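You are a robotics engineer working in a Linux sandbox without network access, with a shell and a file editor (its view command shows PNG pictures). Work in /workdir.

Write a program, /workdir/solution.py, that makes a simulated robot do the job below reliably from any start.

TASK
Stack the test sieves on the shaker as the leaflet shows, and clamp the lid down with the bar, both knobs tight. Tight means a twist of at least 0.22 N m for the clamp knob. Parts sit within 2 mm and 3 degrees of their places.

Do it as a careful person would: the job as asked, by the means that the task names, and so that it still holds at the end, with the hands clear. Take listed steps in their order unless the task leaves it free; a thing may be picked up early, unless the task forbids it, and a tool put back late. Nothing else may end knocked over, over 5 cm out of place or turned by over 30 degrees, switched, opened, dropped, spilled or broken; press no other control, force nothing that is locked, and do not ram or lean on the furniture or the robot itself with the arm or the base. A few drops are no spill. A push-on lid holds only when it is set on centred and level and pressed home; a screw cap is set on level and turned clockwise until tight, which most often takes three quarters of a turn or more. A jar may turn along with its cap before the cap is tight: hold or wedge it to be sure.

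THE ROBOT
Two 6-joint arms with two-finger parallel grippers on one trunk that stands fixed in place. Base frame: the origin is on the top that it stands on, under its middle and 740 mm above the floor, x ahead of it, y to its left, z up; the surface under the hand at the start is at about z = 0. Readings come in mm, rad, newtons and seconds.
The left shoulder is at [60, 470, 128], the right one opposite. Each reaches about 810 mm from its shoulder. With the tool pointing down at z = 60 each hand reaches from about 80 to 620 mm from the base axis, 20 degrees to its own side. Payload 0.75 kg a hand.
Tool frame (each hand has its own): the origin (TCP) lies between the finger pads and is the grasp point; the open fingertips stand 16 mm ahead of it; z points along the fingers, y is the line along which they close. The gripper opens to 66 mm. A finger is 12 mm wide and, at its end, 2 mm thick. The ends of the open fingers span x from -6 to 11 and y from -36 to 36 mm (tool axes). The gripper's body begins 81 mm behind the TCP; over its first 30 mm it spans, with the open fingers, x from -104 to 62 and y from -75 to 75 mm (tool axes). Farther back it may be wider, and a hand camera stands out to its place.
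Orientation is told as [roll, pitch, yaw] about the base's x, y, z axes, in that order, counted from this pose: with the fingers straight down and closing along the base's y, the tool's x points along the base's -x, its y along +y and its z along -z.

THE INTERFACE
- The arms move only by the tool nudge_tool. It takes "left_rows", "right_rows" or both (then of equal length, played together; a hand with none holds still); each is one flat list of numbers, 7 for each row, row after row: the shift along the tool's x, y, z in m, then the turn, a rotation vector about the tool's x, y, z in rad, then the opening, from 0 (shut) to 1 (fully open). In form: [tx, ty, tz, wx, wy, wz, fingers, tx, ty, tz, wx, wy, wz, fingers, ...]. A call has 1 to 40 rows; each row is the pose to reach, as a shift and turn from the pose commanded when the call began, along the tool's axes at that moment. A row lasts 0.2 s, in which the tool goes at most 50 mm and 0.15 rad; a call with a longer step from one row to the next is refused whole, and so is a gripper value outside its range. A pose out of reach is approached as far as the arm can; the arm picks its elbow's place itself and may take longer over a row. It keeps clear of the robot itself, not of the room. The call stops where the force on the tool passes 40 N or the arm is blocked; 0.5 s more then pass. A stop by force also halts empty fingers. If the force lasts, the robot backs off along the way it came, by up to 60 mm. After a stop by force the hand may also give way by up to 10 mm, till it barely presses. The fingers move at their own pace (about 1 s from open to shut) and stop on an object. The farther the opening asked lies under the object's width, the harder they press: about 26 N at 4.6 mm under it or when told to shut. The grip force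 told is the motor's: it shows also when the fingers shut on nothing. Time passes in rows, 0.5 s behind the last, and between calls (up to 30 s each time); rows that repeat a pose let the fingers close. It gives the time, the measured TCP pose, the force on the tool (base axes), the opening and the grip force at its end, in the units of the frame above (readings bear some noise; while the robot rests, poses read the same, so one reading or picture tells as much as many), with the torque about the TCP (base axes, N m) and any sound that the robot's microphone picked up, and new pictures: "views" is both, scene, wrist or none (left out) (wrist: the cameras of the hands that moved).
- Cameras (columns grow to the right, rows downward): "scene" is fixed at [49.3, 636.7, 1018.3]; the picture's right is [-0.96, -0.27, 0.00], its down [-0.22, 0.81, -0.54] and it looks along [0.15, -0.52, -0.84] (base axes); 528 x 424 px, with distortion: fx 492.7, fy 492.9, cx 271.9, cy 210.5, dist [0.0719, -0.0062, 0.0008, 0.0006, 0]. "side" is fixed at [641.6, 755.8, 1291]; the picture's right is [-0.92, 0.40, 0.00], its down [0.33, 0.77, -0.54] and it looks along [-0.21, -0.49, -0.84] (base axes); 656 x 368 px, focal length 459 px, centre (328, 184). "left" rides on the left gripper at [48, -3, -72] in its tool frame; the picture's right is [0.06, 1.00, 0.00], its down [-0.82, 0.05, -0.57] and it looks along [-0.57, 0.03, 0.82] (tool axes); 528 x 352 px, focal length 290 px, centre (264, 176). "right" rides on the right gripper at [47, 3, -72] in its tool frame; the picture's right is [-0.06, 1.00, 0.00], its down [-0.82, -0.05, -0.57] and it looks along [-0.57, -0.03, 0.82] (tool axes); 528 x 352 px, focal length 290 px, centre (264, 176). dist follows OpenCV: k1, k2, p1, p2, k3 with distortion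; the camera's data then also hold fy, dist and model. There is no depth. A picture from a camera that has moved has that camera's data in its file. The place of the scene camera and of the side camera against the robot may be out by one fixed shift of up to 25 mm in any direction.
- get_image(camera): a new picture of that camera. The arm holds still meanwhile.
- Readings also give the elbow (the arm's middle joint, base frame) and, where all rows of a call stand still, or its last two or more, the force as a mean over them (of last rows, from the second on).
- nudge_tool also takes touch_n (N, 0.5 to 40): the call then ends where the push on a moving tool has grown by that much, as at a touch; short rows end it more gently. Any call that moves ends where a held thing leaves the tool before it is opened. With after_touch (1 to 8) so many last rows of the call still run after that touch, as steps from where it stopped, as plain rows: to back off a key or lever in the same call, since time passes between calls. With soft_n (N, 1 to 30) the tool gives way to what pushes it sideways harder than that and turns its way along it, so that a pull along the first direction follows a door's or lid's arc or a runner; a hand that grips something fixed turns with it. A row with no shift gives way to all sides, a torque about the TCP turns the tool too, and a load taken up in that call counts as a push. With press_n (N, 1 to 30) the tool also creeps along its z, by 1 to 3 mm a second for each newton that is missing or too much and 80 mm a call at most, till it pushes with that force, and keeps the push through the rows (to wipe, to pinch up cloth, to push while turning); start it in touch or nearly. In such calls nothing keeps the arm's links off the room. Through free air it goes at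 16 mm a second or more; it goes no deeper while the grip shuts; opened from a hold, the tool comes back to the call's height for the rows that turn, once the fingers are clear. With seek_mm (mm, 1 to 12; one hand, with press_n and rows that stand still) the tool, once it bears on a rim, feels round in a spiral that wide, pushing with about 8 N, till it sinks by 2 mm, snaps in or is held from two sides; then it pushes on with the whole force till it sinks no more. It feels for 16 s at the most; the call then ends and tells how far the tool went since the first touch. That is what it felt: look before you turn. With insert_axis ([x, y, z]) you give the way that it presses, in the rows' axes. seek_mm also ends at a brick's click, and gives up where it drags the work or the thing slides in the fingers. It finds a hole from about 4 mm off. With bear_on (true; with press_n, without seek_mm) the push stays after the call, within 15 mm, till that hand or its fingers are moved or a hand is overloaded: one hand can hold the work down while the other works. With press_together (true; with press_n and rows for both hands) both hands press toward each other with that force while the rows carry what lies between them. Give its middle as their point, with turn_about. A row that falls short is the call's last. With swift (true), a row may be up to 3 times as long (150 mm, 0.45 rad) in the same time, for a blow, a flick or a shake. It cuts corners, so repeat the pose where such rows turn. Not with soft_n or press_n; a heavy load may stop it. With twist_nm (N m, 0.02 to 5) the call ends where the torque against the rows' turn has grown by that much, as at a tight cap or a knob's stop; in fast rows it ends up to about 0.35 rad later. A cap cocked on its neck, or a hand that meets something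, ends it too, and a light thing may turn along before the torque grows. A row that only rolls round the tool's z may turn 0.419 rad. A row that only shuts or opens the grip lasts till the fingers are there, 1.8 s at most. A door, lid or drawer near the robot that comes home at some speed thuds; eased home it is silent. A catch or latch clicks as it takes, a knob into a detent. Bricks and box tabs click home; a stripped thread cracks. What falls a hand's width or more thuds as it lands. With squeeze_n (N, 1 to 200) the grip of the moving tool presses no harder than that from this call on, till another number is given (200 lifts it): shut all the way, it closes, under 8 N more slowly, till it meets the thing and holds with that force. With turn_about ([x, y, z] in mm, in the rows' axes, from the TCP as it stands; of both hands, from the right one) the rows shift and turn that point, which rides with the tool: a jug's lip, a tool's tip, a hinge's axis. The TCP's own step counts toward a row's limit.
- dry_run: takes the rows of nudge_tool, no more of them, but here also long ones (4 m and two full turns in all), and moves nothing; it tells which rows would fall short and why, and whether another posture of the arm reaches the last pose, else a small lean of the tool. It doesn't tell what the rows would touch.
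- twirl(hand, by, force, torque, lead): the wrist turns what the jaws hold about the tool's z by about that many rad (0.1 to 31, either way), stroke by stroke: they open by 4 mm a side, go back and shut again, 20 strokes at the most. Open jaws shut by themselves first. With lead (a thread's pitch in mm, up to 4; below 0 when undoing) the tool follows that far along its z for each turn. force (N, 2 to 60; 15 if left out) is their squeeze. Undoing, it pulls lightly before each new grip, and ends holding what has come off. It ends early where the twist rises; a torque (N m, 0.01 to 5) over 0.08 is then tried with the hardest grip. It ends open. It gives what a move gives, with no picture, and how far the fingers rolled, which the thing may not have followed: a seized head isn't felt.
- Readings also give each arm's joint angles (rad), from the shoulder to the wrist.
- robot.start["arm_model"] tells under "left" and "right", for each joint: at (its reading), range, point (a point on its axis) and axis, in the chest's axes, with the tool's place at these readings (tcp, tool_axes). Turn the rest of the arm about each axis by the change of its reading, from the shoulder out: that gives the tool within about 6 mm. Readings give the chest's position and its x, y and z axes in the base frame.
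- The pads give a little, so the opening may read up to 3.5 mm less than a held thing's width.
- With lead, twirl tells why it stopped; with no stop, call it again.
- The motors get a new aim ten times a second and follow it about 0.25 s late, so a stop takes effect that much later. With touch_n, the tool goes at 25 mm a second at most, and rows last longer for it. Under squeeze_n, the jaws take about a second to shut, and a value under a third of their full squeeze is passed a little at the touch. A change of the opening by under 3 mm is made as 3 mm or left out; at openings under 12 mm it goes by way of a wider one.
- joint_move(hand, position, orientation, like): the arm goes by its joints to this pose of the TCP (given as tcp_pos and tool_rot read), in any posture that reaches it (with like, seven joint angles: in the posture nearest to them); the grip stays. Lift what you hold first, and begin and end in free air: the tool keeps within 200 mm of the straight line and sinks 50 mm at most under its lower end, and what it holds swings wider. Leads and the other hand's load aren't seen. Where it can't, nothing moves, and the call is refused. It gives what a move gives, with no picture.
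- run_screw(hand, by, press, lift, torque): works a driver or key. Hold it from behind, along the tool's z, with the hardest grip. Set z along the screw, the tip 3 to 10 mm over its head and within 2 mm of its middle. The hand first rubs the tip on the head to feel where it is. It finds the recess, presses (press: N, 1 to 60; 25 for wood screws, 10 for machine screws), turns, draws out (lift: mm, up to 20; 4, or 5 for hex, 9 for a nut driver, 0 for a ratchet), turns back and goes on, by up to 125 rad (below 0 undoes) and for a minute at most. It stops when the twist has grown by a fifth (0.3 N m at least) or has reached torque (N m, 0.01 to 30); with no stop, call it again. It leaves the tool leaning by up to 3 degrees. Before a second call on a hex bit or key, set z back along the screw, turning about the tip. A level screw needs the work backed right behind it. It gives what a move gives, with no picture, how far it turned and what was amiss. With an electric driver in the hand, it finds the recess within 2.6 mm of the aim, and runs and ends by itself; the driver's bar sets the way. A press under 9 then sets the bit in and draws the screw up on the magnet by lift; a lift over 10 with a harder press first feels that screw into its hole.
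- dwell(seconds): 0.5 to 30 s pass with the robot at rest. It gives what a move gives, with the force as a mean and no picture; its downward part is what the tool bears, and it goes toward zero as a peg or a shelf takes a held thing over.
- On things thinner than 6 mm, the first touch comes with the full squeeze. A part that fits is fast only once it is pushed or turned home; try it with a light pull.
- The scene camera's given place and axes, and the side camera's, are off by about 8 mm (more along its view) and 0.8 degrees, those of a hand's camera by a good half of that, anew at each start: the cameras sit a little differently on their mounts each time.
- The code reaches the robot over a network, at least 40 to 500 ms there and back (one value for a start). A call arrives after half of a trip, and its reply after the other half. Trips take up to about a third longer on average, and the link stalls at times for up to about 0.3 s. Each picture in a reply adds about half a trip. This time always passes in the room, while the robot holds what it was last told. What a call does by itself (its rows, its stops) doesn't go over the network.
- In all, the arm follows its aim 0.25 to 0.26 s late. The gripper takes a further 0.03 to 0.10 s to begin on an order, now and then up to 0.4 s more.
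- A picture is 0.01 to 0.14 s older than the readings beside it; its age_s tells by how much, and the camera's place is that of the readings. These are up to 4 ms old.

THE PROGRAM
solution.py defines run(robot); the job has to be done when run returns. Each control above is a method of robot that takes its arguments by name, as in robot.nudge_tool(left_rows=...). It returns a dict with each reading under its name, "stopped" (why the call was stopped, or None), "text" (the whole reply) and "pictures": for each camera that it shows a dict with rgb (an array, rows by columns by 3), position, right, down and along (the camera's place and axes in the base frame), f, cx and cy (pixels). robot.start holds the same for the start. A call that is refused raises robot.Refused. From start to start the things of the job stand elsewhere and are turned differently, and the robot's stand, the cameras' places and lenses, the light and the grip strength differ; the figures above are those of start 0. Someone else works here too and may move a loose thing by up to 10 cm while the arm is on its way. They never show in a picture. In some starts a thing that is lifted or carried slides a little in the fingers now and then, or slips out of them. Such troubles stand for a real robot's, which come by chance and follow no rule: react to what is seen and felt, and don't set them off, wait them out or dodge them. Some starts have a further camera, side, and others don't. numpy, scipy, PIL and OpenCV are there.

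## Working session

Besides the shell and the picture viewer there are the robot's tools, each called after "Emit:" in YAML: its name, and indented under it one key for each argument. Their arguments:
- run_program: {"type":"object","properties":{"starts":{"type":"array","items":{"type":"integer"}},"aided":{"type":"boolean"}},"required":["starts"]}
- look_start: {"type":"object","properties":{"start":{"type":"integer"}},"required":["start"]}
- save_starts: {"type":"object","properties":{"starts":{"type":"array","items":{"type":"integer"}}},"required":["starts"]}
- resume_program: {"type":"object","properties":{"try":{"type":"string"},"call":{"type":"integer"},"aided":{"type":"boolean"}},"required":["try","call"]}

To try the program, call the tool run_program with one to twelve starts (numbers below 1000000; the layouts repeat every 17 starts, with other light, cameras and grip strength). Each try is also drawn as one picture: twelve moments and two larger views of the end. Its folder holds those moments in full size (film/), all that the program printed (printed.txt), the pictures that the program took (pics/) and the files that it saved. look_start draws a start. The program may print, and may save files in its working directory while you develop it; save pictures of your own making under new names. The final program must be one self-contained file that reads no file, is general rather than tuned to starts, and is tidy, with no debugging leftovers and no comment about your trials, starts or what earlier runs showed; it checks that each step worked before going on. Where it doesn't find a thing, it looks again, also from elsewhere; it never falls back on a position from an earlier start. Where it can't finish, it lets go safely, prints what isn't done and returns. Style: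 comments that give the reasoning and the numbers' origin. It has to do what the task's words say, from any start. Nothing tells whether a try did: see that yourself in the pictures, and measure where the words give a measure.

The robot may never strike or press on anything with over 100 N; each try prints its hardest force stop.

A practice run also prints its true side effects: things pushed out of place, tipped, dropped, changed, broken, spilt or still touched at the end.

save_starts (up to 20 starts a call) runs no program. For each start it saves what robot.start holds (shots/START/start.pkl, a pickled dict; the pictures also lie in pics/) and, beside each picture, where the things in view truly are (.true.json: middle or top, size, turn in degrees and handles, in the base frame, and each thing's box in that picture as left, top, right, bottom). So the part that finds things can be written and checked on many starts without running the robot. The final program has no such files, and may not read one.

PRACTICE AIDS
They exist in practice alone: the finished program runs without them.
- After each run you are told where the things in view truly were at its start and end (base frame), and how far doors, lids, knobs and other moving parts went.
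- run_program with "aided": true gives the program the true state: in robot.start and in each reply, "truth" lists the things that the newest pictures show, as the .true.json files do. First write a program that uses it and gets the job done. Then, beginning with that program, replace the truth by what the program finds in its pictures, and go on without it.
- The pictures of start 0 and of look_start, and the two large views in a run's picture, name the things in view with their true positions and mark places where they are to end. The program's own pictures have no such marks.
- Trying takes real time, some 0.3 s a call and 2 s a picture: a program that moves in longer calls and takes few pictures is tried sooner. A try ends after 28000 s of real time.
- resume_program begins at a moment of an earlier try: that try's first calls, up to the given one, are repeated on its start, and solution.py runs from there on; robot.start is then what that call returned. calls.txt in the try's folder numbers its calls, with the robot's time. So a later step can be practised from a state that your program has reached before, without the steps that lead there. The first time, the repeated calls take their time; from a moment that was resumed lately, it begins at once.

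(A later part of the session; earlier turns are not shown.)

```bash
cd /workdir && cat src/i_job.py
```

```text
# ---------------------------------------------------------------- the job

LID_PLACE, BAR_PLACE = Pose((PLATE_Z + 7 * STACK_PITCH) * UP), Pose(POST_SHOULDER * UP)
BAR_TOP = POST_SHOULDER + Bar.height
THREAD = 2 * np.pi * (STUD_TOP - BAR_TOP) / 1.25  # rad from the stud's tip down to the bar, at M8's pitch
STROKE_STEP = 0.125  # rad a row
RUNNING_GRIP, RUNNING_TWIST = 10.0, 0.12  # N and N m: so light a grip slips before it can harm the thread
# N m.  The task asks for 0.22; the reading holds up to 0.08 of the wrist's own friction and 0.03 of noise.
# Round the flutes the pads begin to slip at 0.3 to 0.6, so the aim isn't always met.
TWIST_AIM, TWIST_LEAST = 0.42, 0.33


class Job(Handler):
    draws = 0  # how often the stack has been drawn upright

    def lid_offset(self):
        """How far the lid lies off the axis.  Seen with the shaker in one picture from above, it is good to 0.3 mm."""
        arm = min(self.arms, key=lambda arm: np.linalg.norm(arm.shoulder))
        self.take_turn(arm)
        top = LID_PLACE.p + Lid.disc_top * UP
        q = arm.angles_for(poses_facing(arm, top, (180, 210, 240), (-20, 0, 20)))
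        q = q[at_ease(arm, q)]
        q = q[arm_clearance(arm, q, self.solids(arm), FULL_OPENING) > 25]
        # The steepest view that shows both posts.
        view, tips = arm.sightings[0].view, np.array([[0, side * (POST_Y + 10), STUD_TOP] for side in (-1, 1)])
        worth = [view.sees(view.pixels(tips, camera)).all() - np.hypot(*camera.p[:2]) / 60
                 for camera in arm.pose_at(q) @ arm.camera_in_hand()]
        arm.grip(FULL_OPENING)
        self.travel(arm, q[np.argmax(worth)])
        view = arm.look()
        shaker = fit_shape(view, partial(shaker_edges, tips=True), Pose(), [2] * 3 + [0.005] * 3, (4, 3, 2, 1.5)).pose
        starts = [LID_PLACE.shifted(by) for by in flat_grid((0, 0), 4, 4, 0).reshape(-1, 3)]
        fit = self.lid.fit(view, LID_PLACE, [5, 5, 1, 0.005, 0.005, 1e-4], 3, starts)
        note('fit', part='lid', pose=(fit.pose.p, fit.pose.R), cam=(view.camera.p, view.camera.R), arm=arm.name, guess=(LID_PLACE.p, LID_PLACE.R), kind='offset')  #DBG
        if fit.share < 0.35:  # the bar hides half of its edges
            raise Setback("the lid can't be made out from above")
        top = shaker(top[None])[0]
        off = view.on_plane(view.pixels(fit.pose.p + Lid.disc_top * UP), top[2]) - top
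        say('OFFSET', off, 'abs', fit.pose.p - LID_PLACE.p, 'share', fit.share, 'eye', view.camera.p)  #DBG
        return off

    def draw_upright(self, off):
        """Take the seated lid by its knob and draw it, with the stack under it, back by this offset."""
        lid = self.lid
        lid.pose, lid.placed, lid.askew = LID_PLACE.shifted(off), False, True
        arm, grasp, _ = self.plan(lid, lid.pose)
        hand = self.take_hold(arm, lid, grasp).shifted(-off) @ arm.hold.inverse()
        if np.linalg.norm(off) > 2.5:  # the upper joints give first, so only going past the middle leaves no bow
            arm.slide(hand.shifted(-off / 2), pace=3)
        arm.settle(hand, within=0.3, pace=3)
        say('  drawn', tw(arm.pose.minus(hand)))  #DBG
        self.release(arm)
        lid.pose, lid.placed, lid.askew = LID_PLACE, True, False

    def cover(self):
        """Take the next step toward a bar that lies on an upright stack.  True if it does."""
        if not self.lid.placed:
            self.mount(self.lid, LID_PLACE)
        off = self.lid_offset()
        covered = self.bar.pose and self.bar.pose.p[2] > STACK_LOW
        # The task allows 2 mm, of which the picture's doubt takes some; and the bar may drag the lid as it lands.
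        # The demand eases with each draw that fails to meet it.
        if np.linalg.norm(off) < min((1.7 if covered else 1.0) + 0.1 * self.draws, 2.0):
            if self.bar.placed:
                return True
            self.mount(self.bar, BAR_PLACE)
        elif covered:
            self.bar.placed, self.bar.askew = False, True
            arm, grasp, _ = self.plan(self.bar, self.bar.pose)
            self.pick(arm, self.bar, grasp)
            self.put_aside(arm)
        else:
            self.draws += 1
            self.draw_upright(off)
        return False

    def stroke(self, knob):
        """The arm, and its joint angles along the longest clockwise turn that it can give a knob on its post.

        At the end of its reach the hand has to lean, and swings round the post as on a crank.
        """
        turns = np.arange(2 * np.pi, -2 * np.pi, -STROKE_STEP)
        choices = []
        for arm in self.arms:
            for tilt, grasp in zip(TILTS, knob.grasps()):
                hands = knob.pose.shifted(2 * UP) @ yawed(turns) @ grasp  # the fingertips pass 9 mm over the bar
                q = arm.angles_for(hands)
                able = comfort(arm, hands, self.beside(arm, knob, knob.pose), knob, (0, 25)) > 0
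                able &= np.abs(np.nan_to_num(q[:, 5])) < 2.7
                runs = np.split(np.arange(len(turns)), np.flatnonzero(~able | np.roll(~able, 1)))
                longest = max(runs, key=len)
                choices.append((len(longest) / (1 + abs(tilt) / 15), arm, q[longest]))
        _, arm, path = max(choices, key=lambda choice: choice[0])
        say('STROKE', arm.name, len(path), 'tilt', arm.pose_at(path[0]).lean(), path[0], path[-1])  #DBG
        if len(path) < 5:
            raise Failure("neither arm can turn the knob")
        return arm, path

    def regrip(self, arm, knob, path, squeeze):
        """Open, go back to the stroke's beginning, and take hold of the knob again."""
        arm.grip(knob.opening)
        back = path[:np.abs(path - arm.q).sum(1).argmin()][::-1]
        if len(back):
            arm.follow(back)
        arm.settle(arm.pose_at(path[0]), within=0.8, tries=3)
        if np.hypot(*arm.pose.minus(arm.pose_at(path[0]))[:2]) > 4:
            raise Setback("a finger is caught on the bar")
        arm.grip(0, squeeze_n=squeeze)
        if not arm.grips(knob):
            knob.lose(knob.pose, askew=True)
            raise Setback("the knob has left its stud")

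    def tighten(self, arm, path):
        """Turn the held knob in short steps until the wrist bears the twist aimed at.  Returns the most it bore."""
        steps = np.vstack([np.linspace(a, b, 3, endpoint=False) for a, b in zip(path, path[1:])])
        twists, held, first = [0.0], 0.0, arm.pose.minus(arm.pose_at(steps[0]))[:2]
        for q in steps[1:40]:
            stopped = arm.follow([q], rest=1, learn=False)
            # Once a pad slips, the hand rolls off round the knob, and no more twist is to be had.
            if stopped or np.linalg.norm(arm.pose.minus(arm.pose_at(q))[:2] - first) > 5:
                break
            torque = self.robot.dwell(seconds=0.5)[arm.name + "_ft_torque"]
            # Only the part about the hand's own axis comes from a joint with little friction.
            twists.append(-np.dot(torque, arm.told_pose(arm.reply).R[:, 2]))
            held = max(held, np.mean(twists[-2:]))
            if held > TWIST_AIM or (len(twists) > 12 and held < RUNNING_TWIST):
                break
        say('   twists', np.round(twists, 2))  #DBG
        return held

    def screw_down(self, knob):
        """Run a knob down its stud and tighten it.  True if the wrist felt it to be tight."""
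        # The pads are long enough to stay at the height where the knob will end.
        knob.pose = Pose([*knob.pose.p[:2], BAR_TOP])
        arm, path = self.stroke(knob)
        self.take_turn(arm)
        arm.grip(knob.opening)
        middle = arm.pose_at(path[len(path) // 2])
        self.travel(arm, arm.angles_for(middle.shifted(25 * UP)))
        arm.settle(middle.shifted(24 * UP), within=1.5, tries=2)
        arm.slide(middle, pace=5)
        try:
            # What is left of the thread, and half of it again for what slips.
            for _ in range(1 + int((max(THREAD - knob.turned, 0) + THREAD / 2) / (STROKE_STEP * len(path)))):
                self.regrip(arm, knob, path, RUNNING_GRIP)
                stopped = arm.follow(path[1:], learn=False, twist_nm=RUNNING_TWIST)
                knob.turned += STROKE_STEP * np.abs(path - arm.q).sum(1).argmin()
                say('   stroke', knob.turned, stopped and stopped[:20], arm.width, (arm.pose.p - middle.p), arm.reply[arm.name + '_ft_torque'][2])  #DBG
                if stopped or knob.turned > THREAD + 8:
                    self.regrip(arm, knob, path, 200)
                    if self.tighten(arm, path) > TWIST_LEAST:
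                        break
            else:
                return False
        finally:
            arm.grip(knob.opening, squeeze_n=200)
            arm.slide(arm.pose.shifted(25 * UP), pace=6)
        # A knob that stops early is cocked, or the bar under it is.
        if knob.turned < 0.8 * THREAD and not self.inspect(arm, knob, knob.pose):
            raise Failure("a knob is stuck above its place")
        return True

    def clamp(self, post):
        """Bring a knob to a post, unless one is on it, and screw it down.  True if it is tight."""
        # The knob that is on this post already, or else the loose one that lies most to its side.
        knob = max(self.knobs, key=lambda knob: post * knob.pose.p[1] * (1e3 if knob.placed else 1) if knob.pose else 0)
        for _ in range(4):
            try:
                if not knob.placed:
                    self.mount(knob, Pose([0, post, STUD_TOP]))
                    checkpoint(self, 'knob on')  #DBG
                return self.screw_down(knob)
            except Setback as setback:
                print("%s; trying again" % setback)
                say('SETBACK', setback)  #DBG
        raise Failure("a knob could not be screwed down")

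    def retighten(self):
        """Go over both knobs again, for pulling down one end of the bar may ease the other."""
        if not all([self.clamp(post) or self.clamp(post) for post in (POST_Y, -POST_Y)]):
            raise Failure("the fingers slip on a knob before its twist is sure")

    def steps(self):
        """The job as the leaflet gives it: what to do, and how."""
        yield "find the parts", self.survey
        for index, part in enumerate(self.dishes + [self.lid]):
            yield "set the %s on" % part.name, partial(self.mount, part, Pose([0, 0, PLATE_Z + index * STACK_PITCH]))
        yield "lay the bar over the lid", partial(self.persist, self.cover, "the stack does not stay upright")
        yield "screw the left knob down", partial(self.clamp, POST_Y)
        yield "screw the right knob down", partial(self.clamp, -POST_Y)
        yield "make sure that both knobs are tight", self.retighten

    def withdraw(self):
        """Put down what is still held, and take both hands away."""
        # Twice over, for an arm that was held up often gets away at the next try.
        for arm in 2 * sorted(self.arms, key=lambda arm: -np.abs(arm.q - HOME)[:5].max()):
            try:
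                if arm.held:
                    self.let_go(arm)
                self.park(arm)
            except Failure as failure:
                print(failure)


def run(robot):
    job = Job(robot)
    JOB.append(job)  #DBG
    to_do = list(job.steps())
    try:
        while to_do:
            to_do[0][1]()
            checkpoint(job, to_do[0][0].replace('find the parts', 'survey'))  #DBG
            to_do.pop(0)
    except Exception as failure:  # whatever the cause, the hands still have to let go and come away
        checkpoint(job, 'failure'); say(traceback.format_exc())  #DBG
        print("Stopped: %s.  Not done: %s." % (failure, "; ".join(what for what, _ in to_do)))
    else:
        print("The sieves are stacked and the lid is clamped.")
    finally:
        job.withdraw()
```

```bash
cd /workdir && cat src/h_hand.py
```

```text
# ---------------------------------------------------------------- picking up and setting down

HOVER = 65.0  # above a grasp: the camera shows the part and its neighbours
CLEAR = 12.0  # between the fingertips, or a held part, and what they are about to go down to
# How unsure a held part's pose is, as shifts and turns about the pads in tool axes: the pads
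# fix y and the turn about x; the rest changes much only if the part slides.
HELD_FAST = np.array([0.6, 0.5, 1.0, 0.008, 0.015, 0.02])
HELD_SLID = np.array([5.0, 0.5, 6.0, 0.01, 0.2, 0.03])
STACK_LOW = 100.0
RELAY_WORTH = 0.65  # so an easy way with a stop on the bench beats only a direct one with under 2 mm to spare
STARTING_TURN = np.radians(np.arange(0, 31, 10))  # 0.3 rad is enough for a knob to take the thread
STACK_PITCH = Dish.height - Dish.engagement


def comfort(arm, hands, solids, part, lifts):
    """How well the arm can take each of the hand poses and rise from it by the lifts; under 0 where it can't.

    The measure is mm of room; 0.01 rad to the end of a joint's range counts as one.
    """
    q = arm.angles_for(Pose(hands.p[..., None, :] + np.outer(lifts, UP), hands.R[..., None, :, :]))
    room = arm_clearance(arm, q, solids, part.opening) - 3
    # A wrist near straight would whirl about at each small correction.
    joints = 100 * np.minimum(arm.chain.slack(q) - 0.035, np.nan_to_num(q[..., 4]) / 3 - 0.08)
    for posture in arm.shunned:
        joints[np.abs(q - posture).max(-1) < 0.25] = -10
    return (np.minimum(np.minimum(room, joints), 10) + 0.01 * np.minimum(room, joints)).min(-1)


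def hover_over(part):
    """How far over its grasp the hand waits for a look; up on the stack there is no reach to spare for that."""
    return 25.0 if part.pose.p[2] > STACK_LOW else 40.0 if part.cramped else HOVER


class Handler(Cell):
    """Moves single parts, and checks each move by eye."""

    def beside(self, arm, part, pose):
        """The solids that a hand holding the part at this pose could meet: not what the part itself lies on."""
        level = pose.p[2] + (part.engagement if pose.p[2] > Dish.height else 0) + 3
        return [solid for solid in self.solids(arm, but=[part]) if solid.top > level] + [layer(-20)]

    def prospects(self, arm, part, pose, grasps, lift):
        """For each grasp, the best comfort in which the arm can hold the part at that pose, and at what turn of it."""
        hands = pose @ yawed(part.turns[:, None]) @ grasps
        scores = comfort(arm, hands, self.beside(arm, part, pose), part, (0, lift))
        if part in self.knobs and pose.p[2] > STACK_LOW:  # on its stud, there must be room to turn it on
            scores = np.min([np.roll(scores, steps, 0) for steps in range(len(STARTING_TURN))], 0)
        return scores.max(0), part.turns[scores.argmax(0)]

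    def plan(self, part, goal):
        """The next move that brings a part toward its goal: the arm, its grasp in the part's frame, and where to.

        Where no arm reaches both places well with one grasp, the part stops over on the bench, once or twice.
        """
        grasps = part.grasps()
        # Any tilt but the part's best costs comfort, the more if it lowers the camera toward the part's own level.
        tilt = np.resize(TILTS, len(grasps.p))
        cost = 0.2 * np.abs(tilt - part.best_tilt) + 0.2 * np.maximum(-tilt, 0)

        def rated(first, second):
            """The worth of a move, by arm and grasp, from the comfort at its two ends; 0 if it can't be made."""
            least = np.minimum(first, second)
            return np.where(least > 0, np.maximum(least + 14 - cost, least / 10), 0)

        def comforts(pose, lift):
            return np.array([self.prospects(arm, part, pose, grasps, lift)[0] for arm in self.arms])

        taking, turns = zip(*(self.prospects(arm, part, part.pose, grasps, hover_over(part)) for arm in self.arms))
        setting = comforts(goal, part.engagement + CLEAR + 10)
        scores, target = rated(taking, setting), goal
        best = scores.max()  #DBG
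        spots = self.free_spots(part) if scores.max() < 24 * RELAY_WORTH else []
        if spots:
            between = np.array([comforts(spot, HOVER) for spot in spots])
            onward, hops = rated(between, setting).max((1, 2)), rated(between[:, None], between).max((2, 3))
            onward = np.maximum(onward, RELAY_WORTH * np.minimum(hops, onward).max(1))
            first = rated(taking, between)
            worth = RELAY_WORTH * np.minimum(first.max((1, 2)), onward)
            if worth.max() > scores.max():
                chosen = (worth + 0.01 * first.max((1, 2))).argmax()
                scores, target = first[chosen], spots[chosen]
        if scores.max() <= 0:
            part.cramped = not part.cramped
            return self.plan(part, goal) if part.cramped else self.plan_fetch(part)
        side, index = np.unravel_index(scores.argmax(), scores.shape)
        say('PLAN', part.name, best, scores.max(), self.arms[side].name, 'tilt', tilt[index], 'to', target.p)  #DBG
        return self.arms[side], yawed(turns[side][index]) @ grasps[index], target

    def plan_fetch(self, part):
        """The least leaning move that at any rate gets a part away from where it lies; it has no set end."""
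        grasps = part.stretches()
        scores, turns = zip(*(self.prospects(arm, part, part.pose, grasps, hover_over(part)) for arm in self.arms))
        if np.max(scores) <= 0:
            part.lose(part.pose)  # a fresh look may place it better
            raise Setback("neither arm can bring the %s to its place" % part.name)
        worth = np.where(np.greater(scores, 0), np.minimum(scores, 3) - 40 * grasps.R[:, 2, 2], 0)
        side, index = np.unravel_index(worth.argmax(), worth.shape)
        say('FETCH', part.name, np.round(scores, 1).tolist(), self.arms[side].name, index)  #DBG
        return self.arms[side], yawed(turns[side][index]) @ grasps[index], None

    def free_spots(self, part):
        """Poses on bare bench with room round them: those nearest to both arms, and some close before each arm."""
        spots = flat_grid((0, 0), 400, 25, 0).reshape(-1, 3)
        yaws = np.radians(np.arange(0, 180, 30)) if part is self.bar else np.zeros(1)
        poses = Pose(np.repeat(spots, len(yaws), 0), turn(2, np.tile(yaws, len(spots))))
        under = poses(part.footprint())
        bare = self.map.bare[map_index(under[..., 0]), map_index(under[..., 1])].min(1) > 0.5
        poses = poses[bare & (gaps(under + 5 * UP, self.solids(self.arms[0], but=[part])).min(1) > 25)]
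        shared = np.argsort(np.max([np.linalg.norm(poses.p - arm.shoulder, axis=1) for arm in self.arms], 0))
        own = [np.argsort(np.linalg.norm(poses.p - arm.pose_at(HOME).p * [1, 0.7, 0], axis=1)) for arm in self.arms]
        return [poses[index] for index in {*shared[:60 * len(yaws)], *np.ravel([each[:8 * len(yaws)] for each in own])}]

    def take_hold(self, arm, part, grasp):
        """Close the fingers on a part, unless it no longer lies where it did.  Returns where it lay just before."""
        self.take_turn(arm)
        arm.grip(part.opening)
        # A camera that is tilted down toward the part's level would look over it from the full height.
        hover = min(hover_over(part), HOVER * (1 + 0.65 * grasp.R[2, 0]))
        self.travel(arm, arm.angles_for((part.pose @ grasp).shifted(hover * UP)))
        over_top = part.height - (grasp.p[2] - 16) + CLEAR
        for lift, shift in ((min(over_top, hover), 20), (0, 8)):
            before = part.pose
            if part not in self.notice(arm.look(), part):
                part.lose(before)
            say('  pick', part.name, part.pose and tw(part.pose.minus(before)), part.pose and part.pose.p)  #DBG
            if not part.pose or np.linalg.norm((part.pose.p - before.p)[:2]) > shift:
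                raise Setback("the %s is not where it was" % part.name)
            if comfort(arm, part.pose @ grasp, self.beside(arm, part, part.pose), part, [0]) < -3:
                raise Setback("there is no room to take the %s that way" % part.name)
            hand = part.pose @ grasp.shifted(lift * UP)
            arm.settle(hand, within=1.0, tries=3)
            say('   at', tw(arm.pose.minus(hand)))  #DBG
        lying, hand = part.pose, arm.pose
        arm.grip(0)
        say('   width', arm.width, arm.reply[arm.name + '_grasp_force'])  #DBG
        if not arm.grips(part):
            arm.grip(part.opening)
            arm.slide(hand.shifted(hover * UP))
            part.lose(lying, askew=True)
            raise Setback("the fingers missed the %s" % part.name)
        if part is not self.bar and not part.askew:  # the bar may leave its rest behind
            self.map.bare[gaps(self.map.grid, part.solids()) < 15] = 1
        arm.held, arm.hold, part.pose, part.cramped = part, part.pinched(hand.inverse() @ lying), None, False
        return lying

    def pick(self, arm, part, grasp):
        """Take hold of a part and lift it."""
        lift = min(45, hover_over(part))
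        self.take_hold(arm, part, grasp)
        down = arm.pose
        arm.slide(down.shifted(lift * UP))
        if arm.pose.p[2] < down.p[2] + 10:
            self.release(arm)
            raise Setback("the %s doesn't come up" % part.name)
        self.check_hold(arm)

    def check_hold(self, arm):
        """Measure how the held part sits in the fingers."""
        part, view = arm.held, arm.look()
        guess = arm.pose @ arm.hold
        lever = np.eye(6)
        lever[:3, 3:] = np.cross(guess.p - arm.pose(PAD_MIDDLE[None])[0], np.eye(3))
        lever = lever @ np.kron(np.eye(2), arm.pose.R)
        fit = part.fit(view, guess, lever @ np.diag(HELD_FAST ** 2) @ lever.T, 2.5)
        # It may have slid along the pads or swung between them: try that from several starts.
        starts = [guess.moved(lever @ [x, 0, z, 0, swing, 0])
                  for x, z, swing in zip(*combinations((-4, 0, 4), (0, 6), (-0.15, 0, 0.15)))]
        loose = lever @ np.diag(HELD_SLID ** 2) @ lever.T
        slid = part.fit(view, guess, loose, 5, starts)
        scores = fit.score, slid.score  #DBG
        if slid.score > 1.2 * fit.score + 2:
            fit = slid
        say('  hold', 'SLID' * (fit is slid), np.round(scores), 'w', arm.width, tw(np.linalg.solve(lever, fit.pose.minus(guess))), 'share', fit.share)  #DBG
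        note('fit', part=part.name, pose=(fit.pose.p, fit.pose.R), cam=(view.camera.p, view.camera.R), arm=arm.name, guess=(guess.p, guess.R), kind='hold')  #DBG
        if part is self.bar and fit.share < 0.85:  # shifted lengthwise, it still shows its sides, but not its end
            shifted = best_of(part.fit(view, guess.shifted(y * guess.R[:, 1]), loose, 5) for y in range(-90, 91, 5))
            say('  shifted', tw(shifted.pose.minus(guess)), shifted.share, shifted.score)  #DBG
            if shifted.share > fit.share + 0.15:
                arm.hold = arm.pose.inverse() @ shifted.pose
                raise Setback("the bar has shifted in the fingers")
        if fit.share < 0.45:
            raise Setback("it isn't clear how the %s sits in the fingers" % part.name)
        arm.hold = arm.pose.inverse() @ fit.pose

    def best_turn(self, arm, goal):
        """The goal of the held part, turned as suits the arm best, and the comfort of that."""
        [score], [angle] = self.prospects(arm, arm.held, goal, arm.hold.inverse(), arm.held.engagement + CLEAR + 10)
        return goal @ yawed(angle), score

    def bring(self, arm, goal):
        """Carry the held part to just over a goal.  Returns the goal as turned for the arm."""
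        place, score = self.best_turn(arm, goal)
        say('  bring', score, arm.angles_for(place @ arm.hold.inverse()))  #DBG
        if score < -2:
            raise Setback("the %s can't be set down as it is held" % arm.held.name)
        self.travel(arm, arm.angles_for(place.shifted((arm.held.engagement + CLEAR) * UP) @ arm.hold.inverse()))
        return place

    def line_up(self, arm, place):
        """Hold the part just clear of what it is to be set on.  Returns the hand's pose for when it is in its place."""
        hand = place @ arm.hold.inverse()
        arm.settle(hand.shifted((arm.held.engagement + 5) * UP), within=0.5)
        miss = arm.pose.minus(hand)
        say('    over', tw(miss))  #DBG
        if max(np.hypot(*miss[:2]), np.degrees(np.linalg.norm(miss[3:]))) > 3.5:  # mm or degrees
            arm.shunned.append(arm.q)
            raise Setback("the %s can't be lined up as it is held" % arm.held.name)
        return hand

    def let_down(self, arm, hand):
        """Lower the hand to this pose.  Returns by how many mm it stays too high."""
        # Aimed a little too deep, the soft joints let a taper draw the hand to the middle.
        arm.slide(hand.shifted(-1.5 * UP), pace=3, learn=False)
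        say('    down', tw(arm.pose.minus(hand)))  #DBG
        return arm.pose.p[2] - hand.p[2]

    def nest(self, arm, place):
        """Lower the held dish or lid into the one below, trying a little aside if it lands on the rim.

        Its skirt goes in from some 2 mm off, which the joints' friction may use up on the way down.
        It is lifted between tries, for rubbing would drag the stack off centre.
        """
        asides = flat_grid((0, 0), 2.5, 0.5, 0).reshape(-1, 3)
        odds = bell(asides, 1.2)
        for attempt in range(6):
            self.check_hold(arm)
            aside = asides[odds.argmax()]
            hand = self.line_up(arm, place.shifted(aside))
            high = self.let_down(arm, hand)
            if high > 2.5:  # it may only be the shoulder that sticks
                self.let_down(arm, hand.shifted(-2 * UP))
            # On the rim it may swing in the fingers and let the hand come down all the same.
            self.check_hold(arm)
            skirt = (arm.pose @ arm.hold)(circle(Dish.floor_radius, 0, 12)[0]) - place.p
            say('    skirt', skirt.mean(0), skirt[:, 2].max())  #DBG
            if skirt[:, 2].max() < 0.7 * Dish.engagement or (attempt > 2 and high < 2):
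                return self.centre(arm, hand, place)
            odds *= (1 - 0.8 * bell(asides - aside, 1.2)) * (1 - 0.8 * bell(asides - skirt.mean(0), 2))
            arm.slide(arm.pose.shifted(CLEAR * UP), pace=4)
        raise Setback("the %s doesn't go in" % arm.held.name)

    def centre(self, arm, hand, place):
        """Draw the seated part to the middle; each joint of the stack has 0.7 mm of play, and that adds up."""
        for _ in range(3):
            off = (arm.pose @ arm.hold).p - place.p
            say('    off', off)  #DBG
            if np.hypot(*off[:2]) < 0.9 and off[2] < 3:
                break
            hand = hand.shifted(-0.8 * off * [1, 1, 0])
            self.let_down(arm, hand)

    def lay_on_posts(self, arm, place):
        """Rub the held bar over the studs' tips until its holes drop over them, and let it down.

        The holes have 1 mm of play, but the camera shows only one end, which leaves some 3 mm of doubt lengthwise.
        """
        for across in (0, 1.3, -1.3, 0):
            self.check_hold(arm)
            hand = self.line_up(arm, place.shifted([across, 0, 0]))
            for along in (0, 1.5, 3, 4.5, 2, 0, -1.5, -3, -4.5, -6):
                if self.let_down(arm, hand.shifted([0, along, Bar.engagement - 5])) < 2.5:
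                    self.let_down(arm, Pose([*arm.pose.p[:2], hand.p[2]], hand.R))
                    # With one end on a stud, it swings in the fingers and lets the hand come down all the same.
                    self.check_hold(arm)
                    ends = (arm.pose @ arm.hold)(np.array([[0, y, 0] for y in (-POST_Y, POST_Y)]))
                    say('    ends', ends[:, 2] - place.p[2])  #DBG
                    if ends[:, 2].max() < place.p[2] + 7:
                        return
                    break
            arm.slide(Pose([*arm.pose.p[:2], hand.p[2] + Bar.engagement + CLEAR], hand.R), pace=4)
        raise Setback("the bar doesn't go over the studs")

    def start_on_stud(self, arm, place):
        """Stand the held knob on a stud's tip and turn it a little, feeling about until a pull shows that it has taken.

        The thread takes within some 2 mm of the middle.  Then the soft arm gives way and the hand stays down.
        """
        for aside in np.vstack([np.zeros((2, 3)), circle(2, 0, 6)[0], circle(3.8, 0, 9)[0]]):
            self.check_hold(arm)
            self.let_down(arm, self.line_up(arm, place.shifted(aside)).shifted(-1.5 * UP))
            hands = place.shifted(aside - 3 * UP) @ yawed(-STARTING_TURN) @ arm.hold.inverse()
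            if arm.follow(arm.angles_for(hands), learn=False) == "out of reach":
                break
            down = arm.pose
            arm.slide(down.shifted(7 * UP), pace=3, learn=False)
            say('   pulled', aside, (down @ arm.hold).p - place.p, 'rise', arm.pose.p[2] - down.p[2])  #DBG
            if arm.pose.p[2] < down.p[2] + 3:
                arm.slide(down, pace=3, learn=False)
                arm.held.turned = 0.0
                return
        raise Setback("the knob doesn't take the thread")

    def release(self, arm):
        """Open the fingers and raise them clear."""
        part, part.pose = arm.held, arm.pose @ arm.hold
        arm.grip(part.opening)
        arm.held = None
        # A stretched arm goes up only so far that its elbow stays bent.
        above = arm.pose.shifted(np.outer((42, 32, 24), UP))
        arm.slide(above[np.minimum(arm.chain.slack(arm.angles_for(above)), 0.07).argmax()], pace=6)

    def inspect(self, arm, part, place):
        """Look at a part that was just let go.  True if it sits in its place; else it is noted where it is."""
        view = arm.look()
        fit = part.fit_askew(view, place, 0.08)
        seated = part.fit(view, place, [1, 1, 0.7, 0.01, 0.01, part.spread[5]], 2.5)
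        say('  inspect', part.name, tw(fit.pose.minus(place)), 'share', fit.share, 'scores', fit.score, seated.score)  #DBG
        if seated.score > 0.9 * fit.score:
            fit = seated
        note('fit', part=part.name, pose=(fit.pose.p, fit.pose.R), cam=(view.camera.p, view.camera.R), arm=arm.name, guess=(place.p, place.R), kind='inspect')  #DBG
        off = fit.pose.p - place.p
        good = fit.share > 0.45 and np.hypot(*off[:2]) < 3 and abs(off[2]) < part.seated_within and fit.pose.lean() < 3
        part.pose, part.askew = (place if good else fit.pose), not good
        if fit.share <= 0.45:
            part.lose(place)
        return good

    def put_aside(self, arm):
        """Set the held part down on the nearest bare bench, gently even if it hangs otherwise than thought."""
        part = arm.held
        spot = max(self.free_spots(part), default=None,
                   key=lambda spot: min(self.best_turn(arm, spot)[1], 5) - np.linalg.norm(spot.p - arm.pose.p) / 200)
        if spot is None:
            raise Failure("there is no room to put the %s down" % part.name)
        place = self.bring(arm, spot)
        self.let_down(arm, self.line_up(arm, place).shifted(3 * UP))
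        self.release(arm)
        self.inspect(arm, part, place)

    def let_go(self, arm):
        """Put the held part aside or, failing that, lower it where it is until something bears it."""
        try:
            self.put_aside(arm)
        except Failure as failure:
            print(failure)
        while arm.held:
            if self.let_down(arm, arm.pose.shifted(-8 * UP)) > 4:
                self.release(arm)

    def persist(self, attempt, failure):
        """Repeat an attempt, begun with empty hands each time, until it tells that it is done."""
        for arm in self.arms:
            arm.shunned = []
        for _ in range(10):
            try:
                for arm in self.arms:
                    if arm.held:
                        self.put_aside(arm)
                if attempt():
                    return
            except Setback as setback:
                print("%s; trying again" % setback)
                say('SETBACK', setback)  #DBG
        raise Failure(failure)

    def advance(self, part, goal):
        """Bring a part to its goal, or to a stop on the way there.  True if it then sits in its place."""
        if not part.pose:
            self.search(part)
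        arm, grasp, target = self.plan(part, goal)
        self.pick(arm, part, grasp)
        if not target:
            self.put_aside(arm)
            return False
        place = self.bring(arm, target)
        if target is not goal:
            self.check_hold(arm)
            self.let_down(arm, self.line_up(arm, place))
            self.release(arm)
            self.inspect(arm, part, place)
        elif part in self.knobs:
            self.start_on_stud(arm, place)
            self.release(arm)
            part.pose, part.placed, part.askew = place, True, False
        else:
            (self.lay_on_posts if part is self.bar else self.nest)(arm, place)
            self.release(arm)
            part.placed = self.inspect(arm, part, place)
        return part.placed

    def mount(self, part, goal):
        """Bring a part to its goal, wherever it gets to on the way."""
        self.persist(partial(self.advance, part, goal), "the %s could not be put in its place" % part.name)
```

```bash
cd /workdir && cat src/g_cell.py src/d_shaker.py
```

```text
# ---------------------------------------------------------------- getting about and finding things

SHAKER_SOLIDS = [Prism((0, 0), PLATE_Z, half=BODY_HALF), Prism((0, 0), RING_TOP, RING_OUTER),
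                 Prism((0, 0), 8.0, half=(14, 138))]  # the last: the tabs that it is screwed down by
POSTS = [Prism((0, y), STUD_TOP, POST_RADIUS) for y in (-POST_Y, POST_Y)]
UNKNOWN_BENCH = layer(Tent.top + 3)  # before the survey, the tallest thing, the leaflet, may be anywhere


def combinations(*values):
    return [grid.ravel() for grid in np.meshgrid(*values)]


def poses_facing(arm, target, distances, rolls=(0,)):
    """Hand poses from all round whose camera sees the target just over the fingertips."""
    yaw, pitch, roll, distance = combinations(np.radians(np.arange(-180, 180, 15)), np.radians(np.arange(-40, 36, 15)),
                                              np.radians(rolls), distances)
    camera = arm.camera_in_hand()
    R = hand_axes(yaw, pitch, roll)
    in_hand = camera.p + distance[:, None] * (camera.R @ unit(np.array([0, -0.2, 1])))
    return Pose(target - np.einsum("nij,nj->ni", R, in_hand), R)


def at_ease(arm, q):
    """Joint angles that leave room for corrections and keep the wrist away from its singular, straight posture."""
    return (arm.chain.slack(q) > 0.06) & (np.abs(np.nan_to_num(q[..., 3])) < 1.3) & (np.nan_to_num(q[..., 4]) > 0.35)


class Cell:
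    """The two arms, and what is known about the bench."""

    def __init__(self, robot):
        self.robot = robot
        self.arms = [Arm(robot, "left"), Arm(robot, "right")]
        self.dishes = [Pan("pan")] + [Sieve(name, *paint) for name, paint in SIEVE_PAINTS.items()]
        self.lid, self.bar, self.knobs = Lid("lid"), Bar("bar"), [Knob("knob"), Knob("knob")]
        self.parts = self.dishes + [self.lid, self.bar] + self.knobs
        self.map, self.furniture = BenchMap(), [UNKNOWN_BENCH]

    @property
    def stack_top(self):
        return max([part.pose.p[2] + part.height for part in self.dishes + [self.lid] if part.placed], default=0.0)

    def other(self, arm):
        return self.arms[arm is self.arms[0]]

    def solids(self, arm, but=()):
        """Everything that this arm has to keep clear of while the other one is parked."""
        mast, hand = arm.base().p, self.other(arm).pose_at(HOME).p
        solids = [Prism(mast, 1e3, 20), Prism(mast, 70, 48), Prism(hand, 1e3, 110, low=hand[2] - 20)]
        for each in self.arms:
            solids += [Prism(each.shoulder, 22, 105), Prism(each.shoulder, 160, 65)]
        return solids + SHAKER_SOLIDS + POSTS + self.furniture + [
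            solid for part in self.parts if part.pose and part not in but for solid in part.solids()]

    def travel(self, arm, q, pace=ROW_MM):
        """Take the arm to these joint angles round whatever is in the way."""
        load = None
        if arm.held:
            load = arm.held.balls()
            load[:, :3] = arm.hold(load[:, :3])
        # Parts get moved about by others, so all of the bench counts as covered with them.
        solids = [solid for solid in self.solids(arm) if solid.top > Dish.height + 3] + [layer(Dish.height)]
        way = next(filter(None, (find_route(arm, q, solids, load, margin) for margin in (18, 14, 10, 6))), None)
        trouble = next(filter(None, (arm.swing(each, pace) for each in way)), None) if way else "there is no free way"
        if trouble:
            arm.shunned.append(q)
            raise Setback("the %s arm was held up: %s" % (arm.name, trouble))

    def look_from(self, arm, q):
        """A picture from these joint angles or, if the arm is held up, from wherever it has got to."""
        try:
            self.travel(arm, q)
        except Setback as setback:
            print(setback)
            say('SETBACK', setback)  #DBG
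        return arm.look()

    def park(self, arm):
        if np.abs(arm.q - HOME)[:5].max() > 0.1:
            self.travel(arm, np.r_[HOME[:5], np.clip(arm.q[5], -1.5, 1.5)])

    def take_turn(self, arm):
        """Only one arm is out over the bench at a time."""
        self.park(self.other(arm))

    # -- the shaker, and with it the arms' calibration

    def first_sight(self, arm):
        """Look across the middle of the bench, from one place after another, until the shaker shows."""
        side = arm.chain.sign
        arm.calibration[BASE][:2] = (-330, 0)  # for now, the middle of what both arms reach
        for x, y, yaw, pitch in ((230, -170, 1.0, -0.17), (330, -220, 1.57, -0.1), (180, -260, 0.7, -0.1),
                                 (200, -100, 0.6, -0.2), (420, -200, 2.1, -0.1), (200, -60, 1.2, -0.3)):
            view = self.look_from(arm, arm.chain.inverse(Pose([x, y * side, 325], hand_axes(yaw * side, pitch))))
            fit = find_shaker(view, 320, np.radians(np.arange(-90, 90, 10)))
            if fit:
                arm.sightings.append(Sighting(view, fit))
                level = Pose(fit.pose.p * [1, 1, 0], turn(2, fit.pose.yaw()))
                arm.calibration[BASE] = (level.inverse() @ arm.base()).minus(Pose())
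                recalibrate(arm)
                return
        raise Failure("the %s hand's camera doesn't find the shaker" % arm.name)

    def calibrate(self, arm, count):
        """Sight the shaker count more times, each from the posture most unlike those before."""
        poses = poses_facing(arm, 90 * UP, (190, 240, 290, 340), (-20, 0, 20))
        tried = [sighting.view.q for sighting in arm.sightings]
        wanted = len(tried) + count
        room = 20 if UNKNOWN_BENCH in self.furniture else 40  # over the tallest thing, there is little reach to spare
        for _ in range(2 * count + 2):
            q = arm.angles_for(poses)
            q = q[at_ease(arm, q)]
            q = q[arm_clearance(arm, q, self.solids(arm) + [layer(Dish.height)], arm.width) > room]
            if len(arm.sightings) >= wanted or not len(q):
                break
            # The wrist's last joint has the widest range and says least about the rest.
            tried.append(q[np.linalg.norm((q[:, None] - tried) * [2, 2, 1.5, 1, 1.5, 0.5], axis=-1).min(1).argmax()])
            view = self.look_from(arm, tried[-1])
            fit = find_shaker(view, 80, (0, -0.1, 0.1))
            say(arm.name, len(q), tried[-1], fit and tw(fit.pose.minus(Pose())))  #DBG
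            if fit:
                arm.sightings.append(Sighting(view, fit))
                recalibrate(arm)
        if len(arm.sightings) < wanted - 1:
            raise Failure("too few sightings of the shaker to calibrate the %s arm" % arm.name)
        recalibrate(arm, 3)
        say(arm.name, 'cal', np.degrees(arm.calibration[ZERO]), arm.calibration[6:9], np.degrees(arm.calibration[9:12]), arm.calibration[12:15], np.degrees(arm.calibration[15:]))  #DBG
        note('cal', name=arm.name, c=arm.calibration.copy())  #DBG

    # -- the parts on the bench

    def work_area(self, rear):
        """Spots on the bench, 25 mm apart, that lie ahead of the base's x = rear and in reach of an arm."""
        spots = flat_grid((0, 0), 800, 25, 0).reshape(-1, 3)
        x, y, _ = self.arms[0].base().inverse()(spots).T
        out = np.min([np.linalg.norm((spots - arm.shoulder)[:, :2], axis=1) for arm in self.arms], 0)
        return spots[(out > 150) & (out < 660) & (x > rear) & (x < 620) & (np.abs(y) < 660)]

    def sweep(self, arm, spots, weights):
        """Yield pictures from above, each from the posture that shows most of the spots' weight, and lower that."""
        waist, out, roll, pitch = combinations(np.arange(-0.5, 1.3, 0.2), (190, 290, 390, 470),
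                                               np.radians(np.arange(-135, 181, 45)), np.radians([0, 17, 34]))
        way = arm.chain.sign * waist
        place = arm.chain.shoulder * [1, 1, 0] + np.c_[out * np.cos(way), out * np.sin(way), np.full(len(out), 330)]
        self.take_turn(arm)
        q = arm.chain.inverse(Pose(place, hand_axes(way + roll, pitch)))
        q = q[at_ease(arm, q)]
        q = q[arm_clearance(arm, q, self.solids(arm), FULL_OPENING) > 20]
        view, shows = arm.sightings[0].view, []
        # A spot counts only with a sieve's breadth of free picture round it, and seen from above.
        roomy = cv2.erode(view.free, disc(45))
        for camera in arm.pose_at(q) @ arm.camera_in_hand():
            uv = np.clip(np.rint(view.pixels(spots, camera)).astype(int), 0, np.array(roomy.shape[::-1]) - 1)
            shows.append((roomy[uv[:, 1], uv[:, 0]] > 0) & (unit(camera.p - spots)[:, 2] > 0.75)
                         & ~behind_column(camera.p, spots, (0, 0), 90, max(self.stack_top, 60))
                         & ~behind_column(camera.p, spots, arm.shoulder[:2], 100, 400))
        shows = np.array(shows)
        while True:
            # Of postures that show about as much, take the nearest.
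            best = (shows @ weights * (1 - 0.02 * np.abs(q - arm.q).max(1))).argmax()
            self.take_turn(arm)
            if arm.opening < FULL_OPENING:
                arm.grip(FULL_OPENING)
            weights[shows[best]] *= 0.1
            yield self.look_from(arm, q[best])

    def notice(self, view, wanted=None):
        """Bring what is known of the loose parts up to date with a picture.  Returns those that it shows."""
        shown = []
        for part in self.parts:
            if part.placed or part is view.arm.held:
                continue
            if part.pose:
                fit = part.fit_lying(view, part.pose)
                if part.proven(view, fit):
                    # In passing, a flat view, a glimpse of an edge or a poor fit says less than what is known already.
                    steep = unit(view.camera.p - fit.pose.p)[2] > 0.5
                    if part is wanted or (steep and fit.in_view > 0.5 and fit.share > part.proof[0]):
                        part.pose = fit.pose
                    shown.append(part)
                    continue
                if view.mean_at(view.tones.bare, part.pose(part.footprint())) > 0.75:
                    say('   gone', part.name)  #DBG
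                    part.lose(part.pose)
                elif fit.in_view < 0.6:
                    continue
            others = [solid for solid in self.solids(view.arm, but=[part])
                      if not isinstance(solid, Patches) and solid is not UNKNOWN_BENCH]
            # A fallen part may lie on the shaker, on the stack or against another part, but not inside them.
            fits = [fit for fit in part.fits_in(view, (PLATE_Z, self.stack_top)) if part.proven(view, fit, new=True)
                    and gaps(fit.pose(np.array([[0, 0, 12]])), others) > (0 if part.askew else part.radius - 12)]
            if fits:
                part.pose = max(fits, key=lambda fit: fit.share).pose
                say('   found', part.name, part.pose.p, part.pose.lean())  #DBG
                shown.append(part)
        self.map.add(view)
        self.map.explain([solid for part in shown for solid in part.solids()], 40)
        return shown

    def survey(self):
        """Calibrate both arms on the shaker, and find the parts and whatever else stands on the bench."""
        for arm in self.arms:
            arm.swing(HOME)
        for arm in self.arms:
            self.take_turn(arm)
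            self.first_sight(arm)
            self.calibrate(arm, 5)
            spots = self.work_area(20)
            own_side = arm.base().inverse()(spots)[:, 1] * arm.chain.sign < 60
            views = list(islice(self.sweep(arm, spots, own_side.astype(float)), 6))
            # Seen from up there, most of any picture is bare bench.
            arm.bench_colour = np.median([np.median(view.image[view.free > 0], 0) for view in views], 0)
            for view in views:
                self.notice(view)
        for part in self.parts:
            if not part.pose:
                self.search(part)
        self.map.explain(SHAKER_SOLIDS, 50)
        # Next to the robot there are only its own feet and the bench's edge.
        self.map.explained |= self.arms[0].base().inverse()(self.map.grid)[..., 0] < 180
        self.furniture = self.map.furniture()
        # Now that the tall things are known, the hands can come down to where they will work.
        for arm in self.arms[::-1]:
            self.take_turn(arm)
            self.calibrate(arm, 4)

    def search(self, part):
        """Look for a part, first round where it last was, then all over the bench with both arms in turn.

        If that fails, a fair likeness will do: the hand looks at it closely before it grasps.
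        """
        spots = self.work_area(-60)  # it may have been pushed as far as the bench's edge
        for strictness in (1.0, 0.8):
            weights = np.ones(len(spots))
            if part.last_seen:
                weights += 300 * bell(spots - part.last_seen.p, 90)
            middle = weights @ spots / weights.sum()
            for arm in 2 * sorted(self.arms, key=lambda arm: np.linalg.norm(arm.shoulder - middle)):
                for view in islice(self.sweep(arm, spots, weights), 4):
                    part.strictness = strictness
                    self.notice(view)
                    part.strictness = 1.0
                    if part.pose:
                        return
        raise Failure("the %s is nowhere to be seen" % part.name)

# ---------------------------------------------------------------- the shaker
# Its sizes (mm) are from a fit to hand-camera pictures from all sides.  Its frame, in which
# all the work is planned, lies on the bench under the ring's middle, y along the posts.

PLATE_Z, PLATE_HALF = 42.0, (55.0, 94.0)
RING_OUTER, RING_INNER, RING_TOP = 44.5, 37.2, 48.3
POST_Y, POST_RADIUS, POST_SHOULDER = 78.0, 6.9, 208.0
STUD_RADIUS, STUD_TOP = 3.8, 228.0
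BODY_HALF = (72.0, 112.0)


def shaker_edges(eye, posts=True, tips=False):
    """The empty shaker's edges that no post hides from the eye."""
    runs = [drum_outline(eye, RING_OUTER, PLATE_Z, RING_TOP, DARK, 60),
            bore_outline(eye, RING_INNER, PLATE_Z, RING_TOP, DARK, 60)]
    span = np.linspace(-0.92, 0.92, 18)[:, None]
    for side in (-1, 1):
        for axis in (0, 1):
            out, along = side * np.eye(3)[axis], np.eye(3)[1 - axis]
            points = out * PLATE_HALF[axis] + span * along * PLATE_HALF[1 - axis] + PLATE_Z * UP
            # Where the plate's flank shows, it is darker than the top and has a second edge at its foot.
            flank = out @ eye > PLATE_HALF[axis]
            runs.append((points, along, -out, DARK) if flank else (points, along, out, ANY))
        foot = np.array([0, side * POST_Y, 0])
        if tips:
            runs.append((*circle(STUD_RADIUS, STUD_TOP, 24, foot[:2]), ANY))
        toward = (eye - foot) * [1, 1, 0]
        distance = np.linalg.norm(toward)
        if not posts or distance < 20:
            continue
        toward /= distance
        across = np.cross(UP, toward)
        for radius, heights in ((POST_RADIUS, np.linspace(PLATE_Z + 20, POST_SHOULDER - 5, 20)),
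                                (STUD_RADIUS, np.linspace(POST_SHOULDER + 8, STUD_TOP - 3, 3))):
            for edge in (-1, 1):
                out = toward * radius / distance + edge * across * np.sqrt(1 - (radius / distance) ** 2)
                runs.append((foot + radius * out + heights[:, None] * UP, UP, out, ANY))
    edges = Edges(*runs)
    hidden = np.any([behind_column(eye, edges.points, (0, y), POST_RADIUS + 1.5, STUD_TOP + 3)
                     for y in (-POST_Y, POST_Y)], 0)
    return Edges(*((edges.points[keep], edges.along[keep], edges.out[keep], cue)
                   for cue in (ANY, DARK) for keep in [~hidden & (edges.cues == cue)]))


def behind_column(eye, points, centre, radius, top):
    """Which of the points an upright column hides from the eye; points on the column itself are left out."""
    start, ray = points[:, :2] - centre, eye - points
    a, b = (ray[:, :2] ** 2).sum(1) + 1e-9, (ray[:, :2] * start).sum(1)
    c = (start ** 2).sum(1) - radius ** 2
    entry = (-b - np.sqrt(np.maximum(b * b - a * c, 0))) / a
    return (b * b > a * c) & (entry > 0) & (entry < 1) & (points[:, 2] + entry * ray[:, 2] < top)


def ring_candidates(view, middle, half, count):
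    """Pixels where a black ring may lie on a bright plate, within half (mm) of middle; the best first."""
    cell = 2.0
    grid = flat_grid(middle, half, cell, RING_TOP - 2)
    uv = view.pixels(grid)
    seen = view.sees(uv).astype(np.float32)
    brightest = sample(view.image.max(2), uv)
    darkest = sample(view.image.min(2), uv)
    # Before calibration the ring's image may be 4 mm out of round, so take the darkest within that.
    ring = disc_mean(cv2.erode(brightest, np.ones((5, 5), np.uint8)), seen, 39 / cell, 43 / cell)
    plate = np.minimum(disc_mean(darkest, seen, 0, 28 / cell), disc_mean(darkest, seen, 50 / cell, 54 / cell))
    score = np.nan_to_num((plate - ring) / (plate + 20), nan=-1)
    return [uv[at] for at in peaks_of(score, 0.25, 30 / cell)[:count]]


def flat_grid(middle, half, cell, height):
    """Points of a level square grid, indexed [x, y]."""
    steps = np.arange(-half, half + 1e-6, cell)
    x, y = np.meshgrid(middle[0] + steps, middle[1] + steps, indexing="ij")
    return np.dstack([x, y, np.full(x.shape, height)])


def masked_mean(image, seen, kernel, least=0.7):
    """The mean of an image under a kernel, over what is seen; NaN where too little is."""
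    kernel = kernel.astype(np.float32) / kernel.sum()
    cover = cv2.filter2D(seen, -1, kernel, borderType=cv2.BORDER_CONSTANT)
    total = cv2.filter2D(image * seen, -1, kernel, borderType=cv2.BORDER_CONSTANT)
    return np.where(cover > least, total / np.maximum(cover, 1e-3), np.nan)


def disc_mean(image, seen, inner, outer, least=0.7):
    steps = np.arange(-int(outer), int(outer) + 1)
    radius = np.hypot(*np.meshgrid(steps, steps))
    return masked_mean(image, seen, (radius >= inner) & (radius <= outer), least)


def peaks_of(score, least, apart):
    """Indices of a map's highest places that score at least least and lie apart; the best first."""
    score, found = score.copy(), []
    rows, columns = np.indices(score.shape)
    while score.max() >= least:
        at = np.unravel_index(score.argmax(), score.shape)
        found.append(at)
        score[np.hypot(rows - at[0], columns - at[1]) < apart] = -np.inf
    return found


def find_shaker(view, half, yaws):
    """The shaker's pose in a picture whose camera may be placed some degrees wrong, or None."""
    eye, best = view.camera.p, None
    spread = [40, 40, 15, 0.08, 0.08, 0.15]
    for uv in ring_candidates(view, (0, 0), half, 3):
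        ring = view.on_plane(uv, RING_TOP - 2)
        # The ring fixes the place; the plate then gives the yaw, and the posts the lean.
        flat = best_of(fit_shape(view, lambda e: shaker_edges(e, posts=False), Pose(ring * [1, 1, 0], turn(2, yaw)),
                                 spread, (9, 7, 5, 3, 2)) for yaw in yaws)
        if flat.share < 0.5:
            continue
        pivot = flat.pose(np.array([[0, 0, PLATE_Z]]))[0]
        sideways = unit(np.cross(UP, pivot - eye))
        for lean in np.radians([[0, 0], [2, 0], [-2, 0], [0, 2], [0, -2]]):
            R = from_rotvec(lean[0] * sideways + lean[1] * np.cross(sideways, UP)) @ flat.pose.R
            start = Pose(pivot - PLATE_Z * R[:, 2], R)
            fit = fit_shape(view, shaker_edges, flat.pose, spread, (5, 4, 3, 2, 2), start=start)
            if best is None or fit.score > best.score:
                best = fit
    return best if best and best.share > 0.65 and best.matched > 120 else None


class Sighting:
    """The shaker's pose relative to a hand's camera in one picture, with its weight."""

    def __init__(self, view, fit):
        self.view = view
        self.take(fit)

    def take(self, fit):
        camera = self.view.camera
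        self.in_camera = camera.inverse() @ fit.pose
        # Held against close-ups, fits from this far off come out 0.3 % too near.
        self.in_camera = self.in_camera.shifted(0.003 * self.in_camera.p)
        # The readings' own noise (0.2 mm, 0.7 mrad at the camera) adds to the fit's.
        lever = np.eye(6)
        lever[:3, 3:] = np.cross(fit.pose.p - camera.p, np.eye(3))
        noise = lever @ np.diag([0.2] * 3 + [0.0007] * 3) ** 2 @ lever.T
        vague = np.diag([1e-4] * 3 + [1.0] * 3)
        covariance = np.linalg.inv(fit.information + vague) + noise
        # Kept in the shaker's own axes, so that it outlasts changes of the calibration.
        axes = np.kron(np.eye(2), fit.pose.R)
        self.whiten = np.linalg.inv(np.linalg.cholesky(axes.T @ covariance @ axes))


def recalibrate(arm, passes=1):
    """Fit the arm's calibration so that all its sightings put the shaker at the origin.

    Between passes each picture is fitted anew from where the others place it, which gets it off wrong edges.
    """
    q = np.array([s.view.q for s in arm.sightings])
    centre = np.zeros(21)
    centre[BASE] = arm.calibration[BASE] * [1, 1, 0, 0, 0, 1]
    for index in range(passes):
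        if index:
            for s in arm.sightings:
                s.take(fit_shape(s.view, shaker_edges, Pose(), [5, 5, 5, 0.02, 0.02, 0.02], (3, 2, 1.5)))
        seen = Pose([s.in_camera.p for s in arm.sightings], [s.in_camera.R for s in arm.sightings])
        whiten = np.array([s.whiten for s in arm.sightings])

        def misfit(calibration):
            shaker = arm.pose_at(q, calibration) @ arm.camera_in_hand(calibration) @ seen
            each = np.einsum("nij,nj->ni", whiten, shaker.minus(Pose()))
            # A picture that disagrees with the rest by over 4 sigma counts for less and less.
            size = (each ** 2).sum(1, keepdims=True) / 16 + 1e-9
            return np.r_[(each * np.sqrt(np.log1p(size) / size)).ravel(), (calibration - centre) / CALIBRATION_SPREAD]

        scale = np.minimum(CALIBRATION_SPREAD, 10)
        arm.calibration = least_squares(misfit, arm.calibration, x_scale=scale, max_nfev=40).x
```

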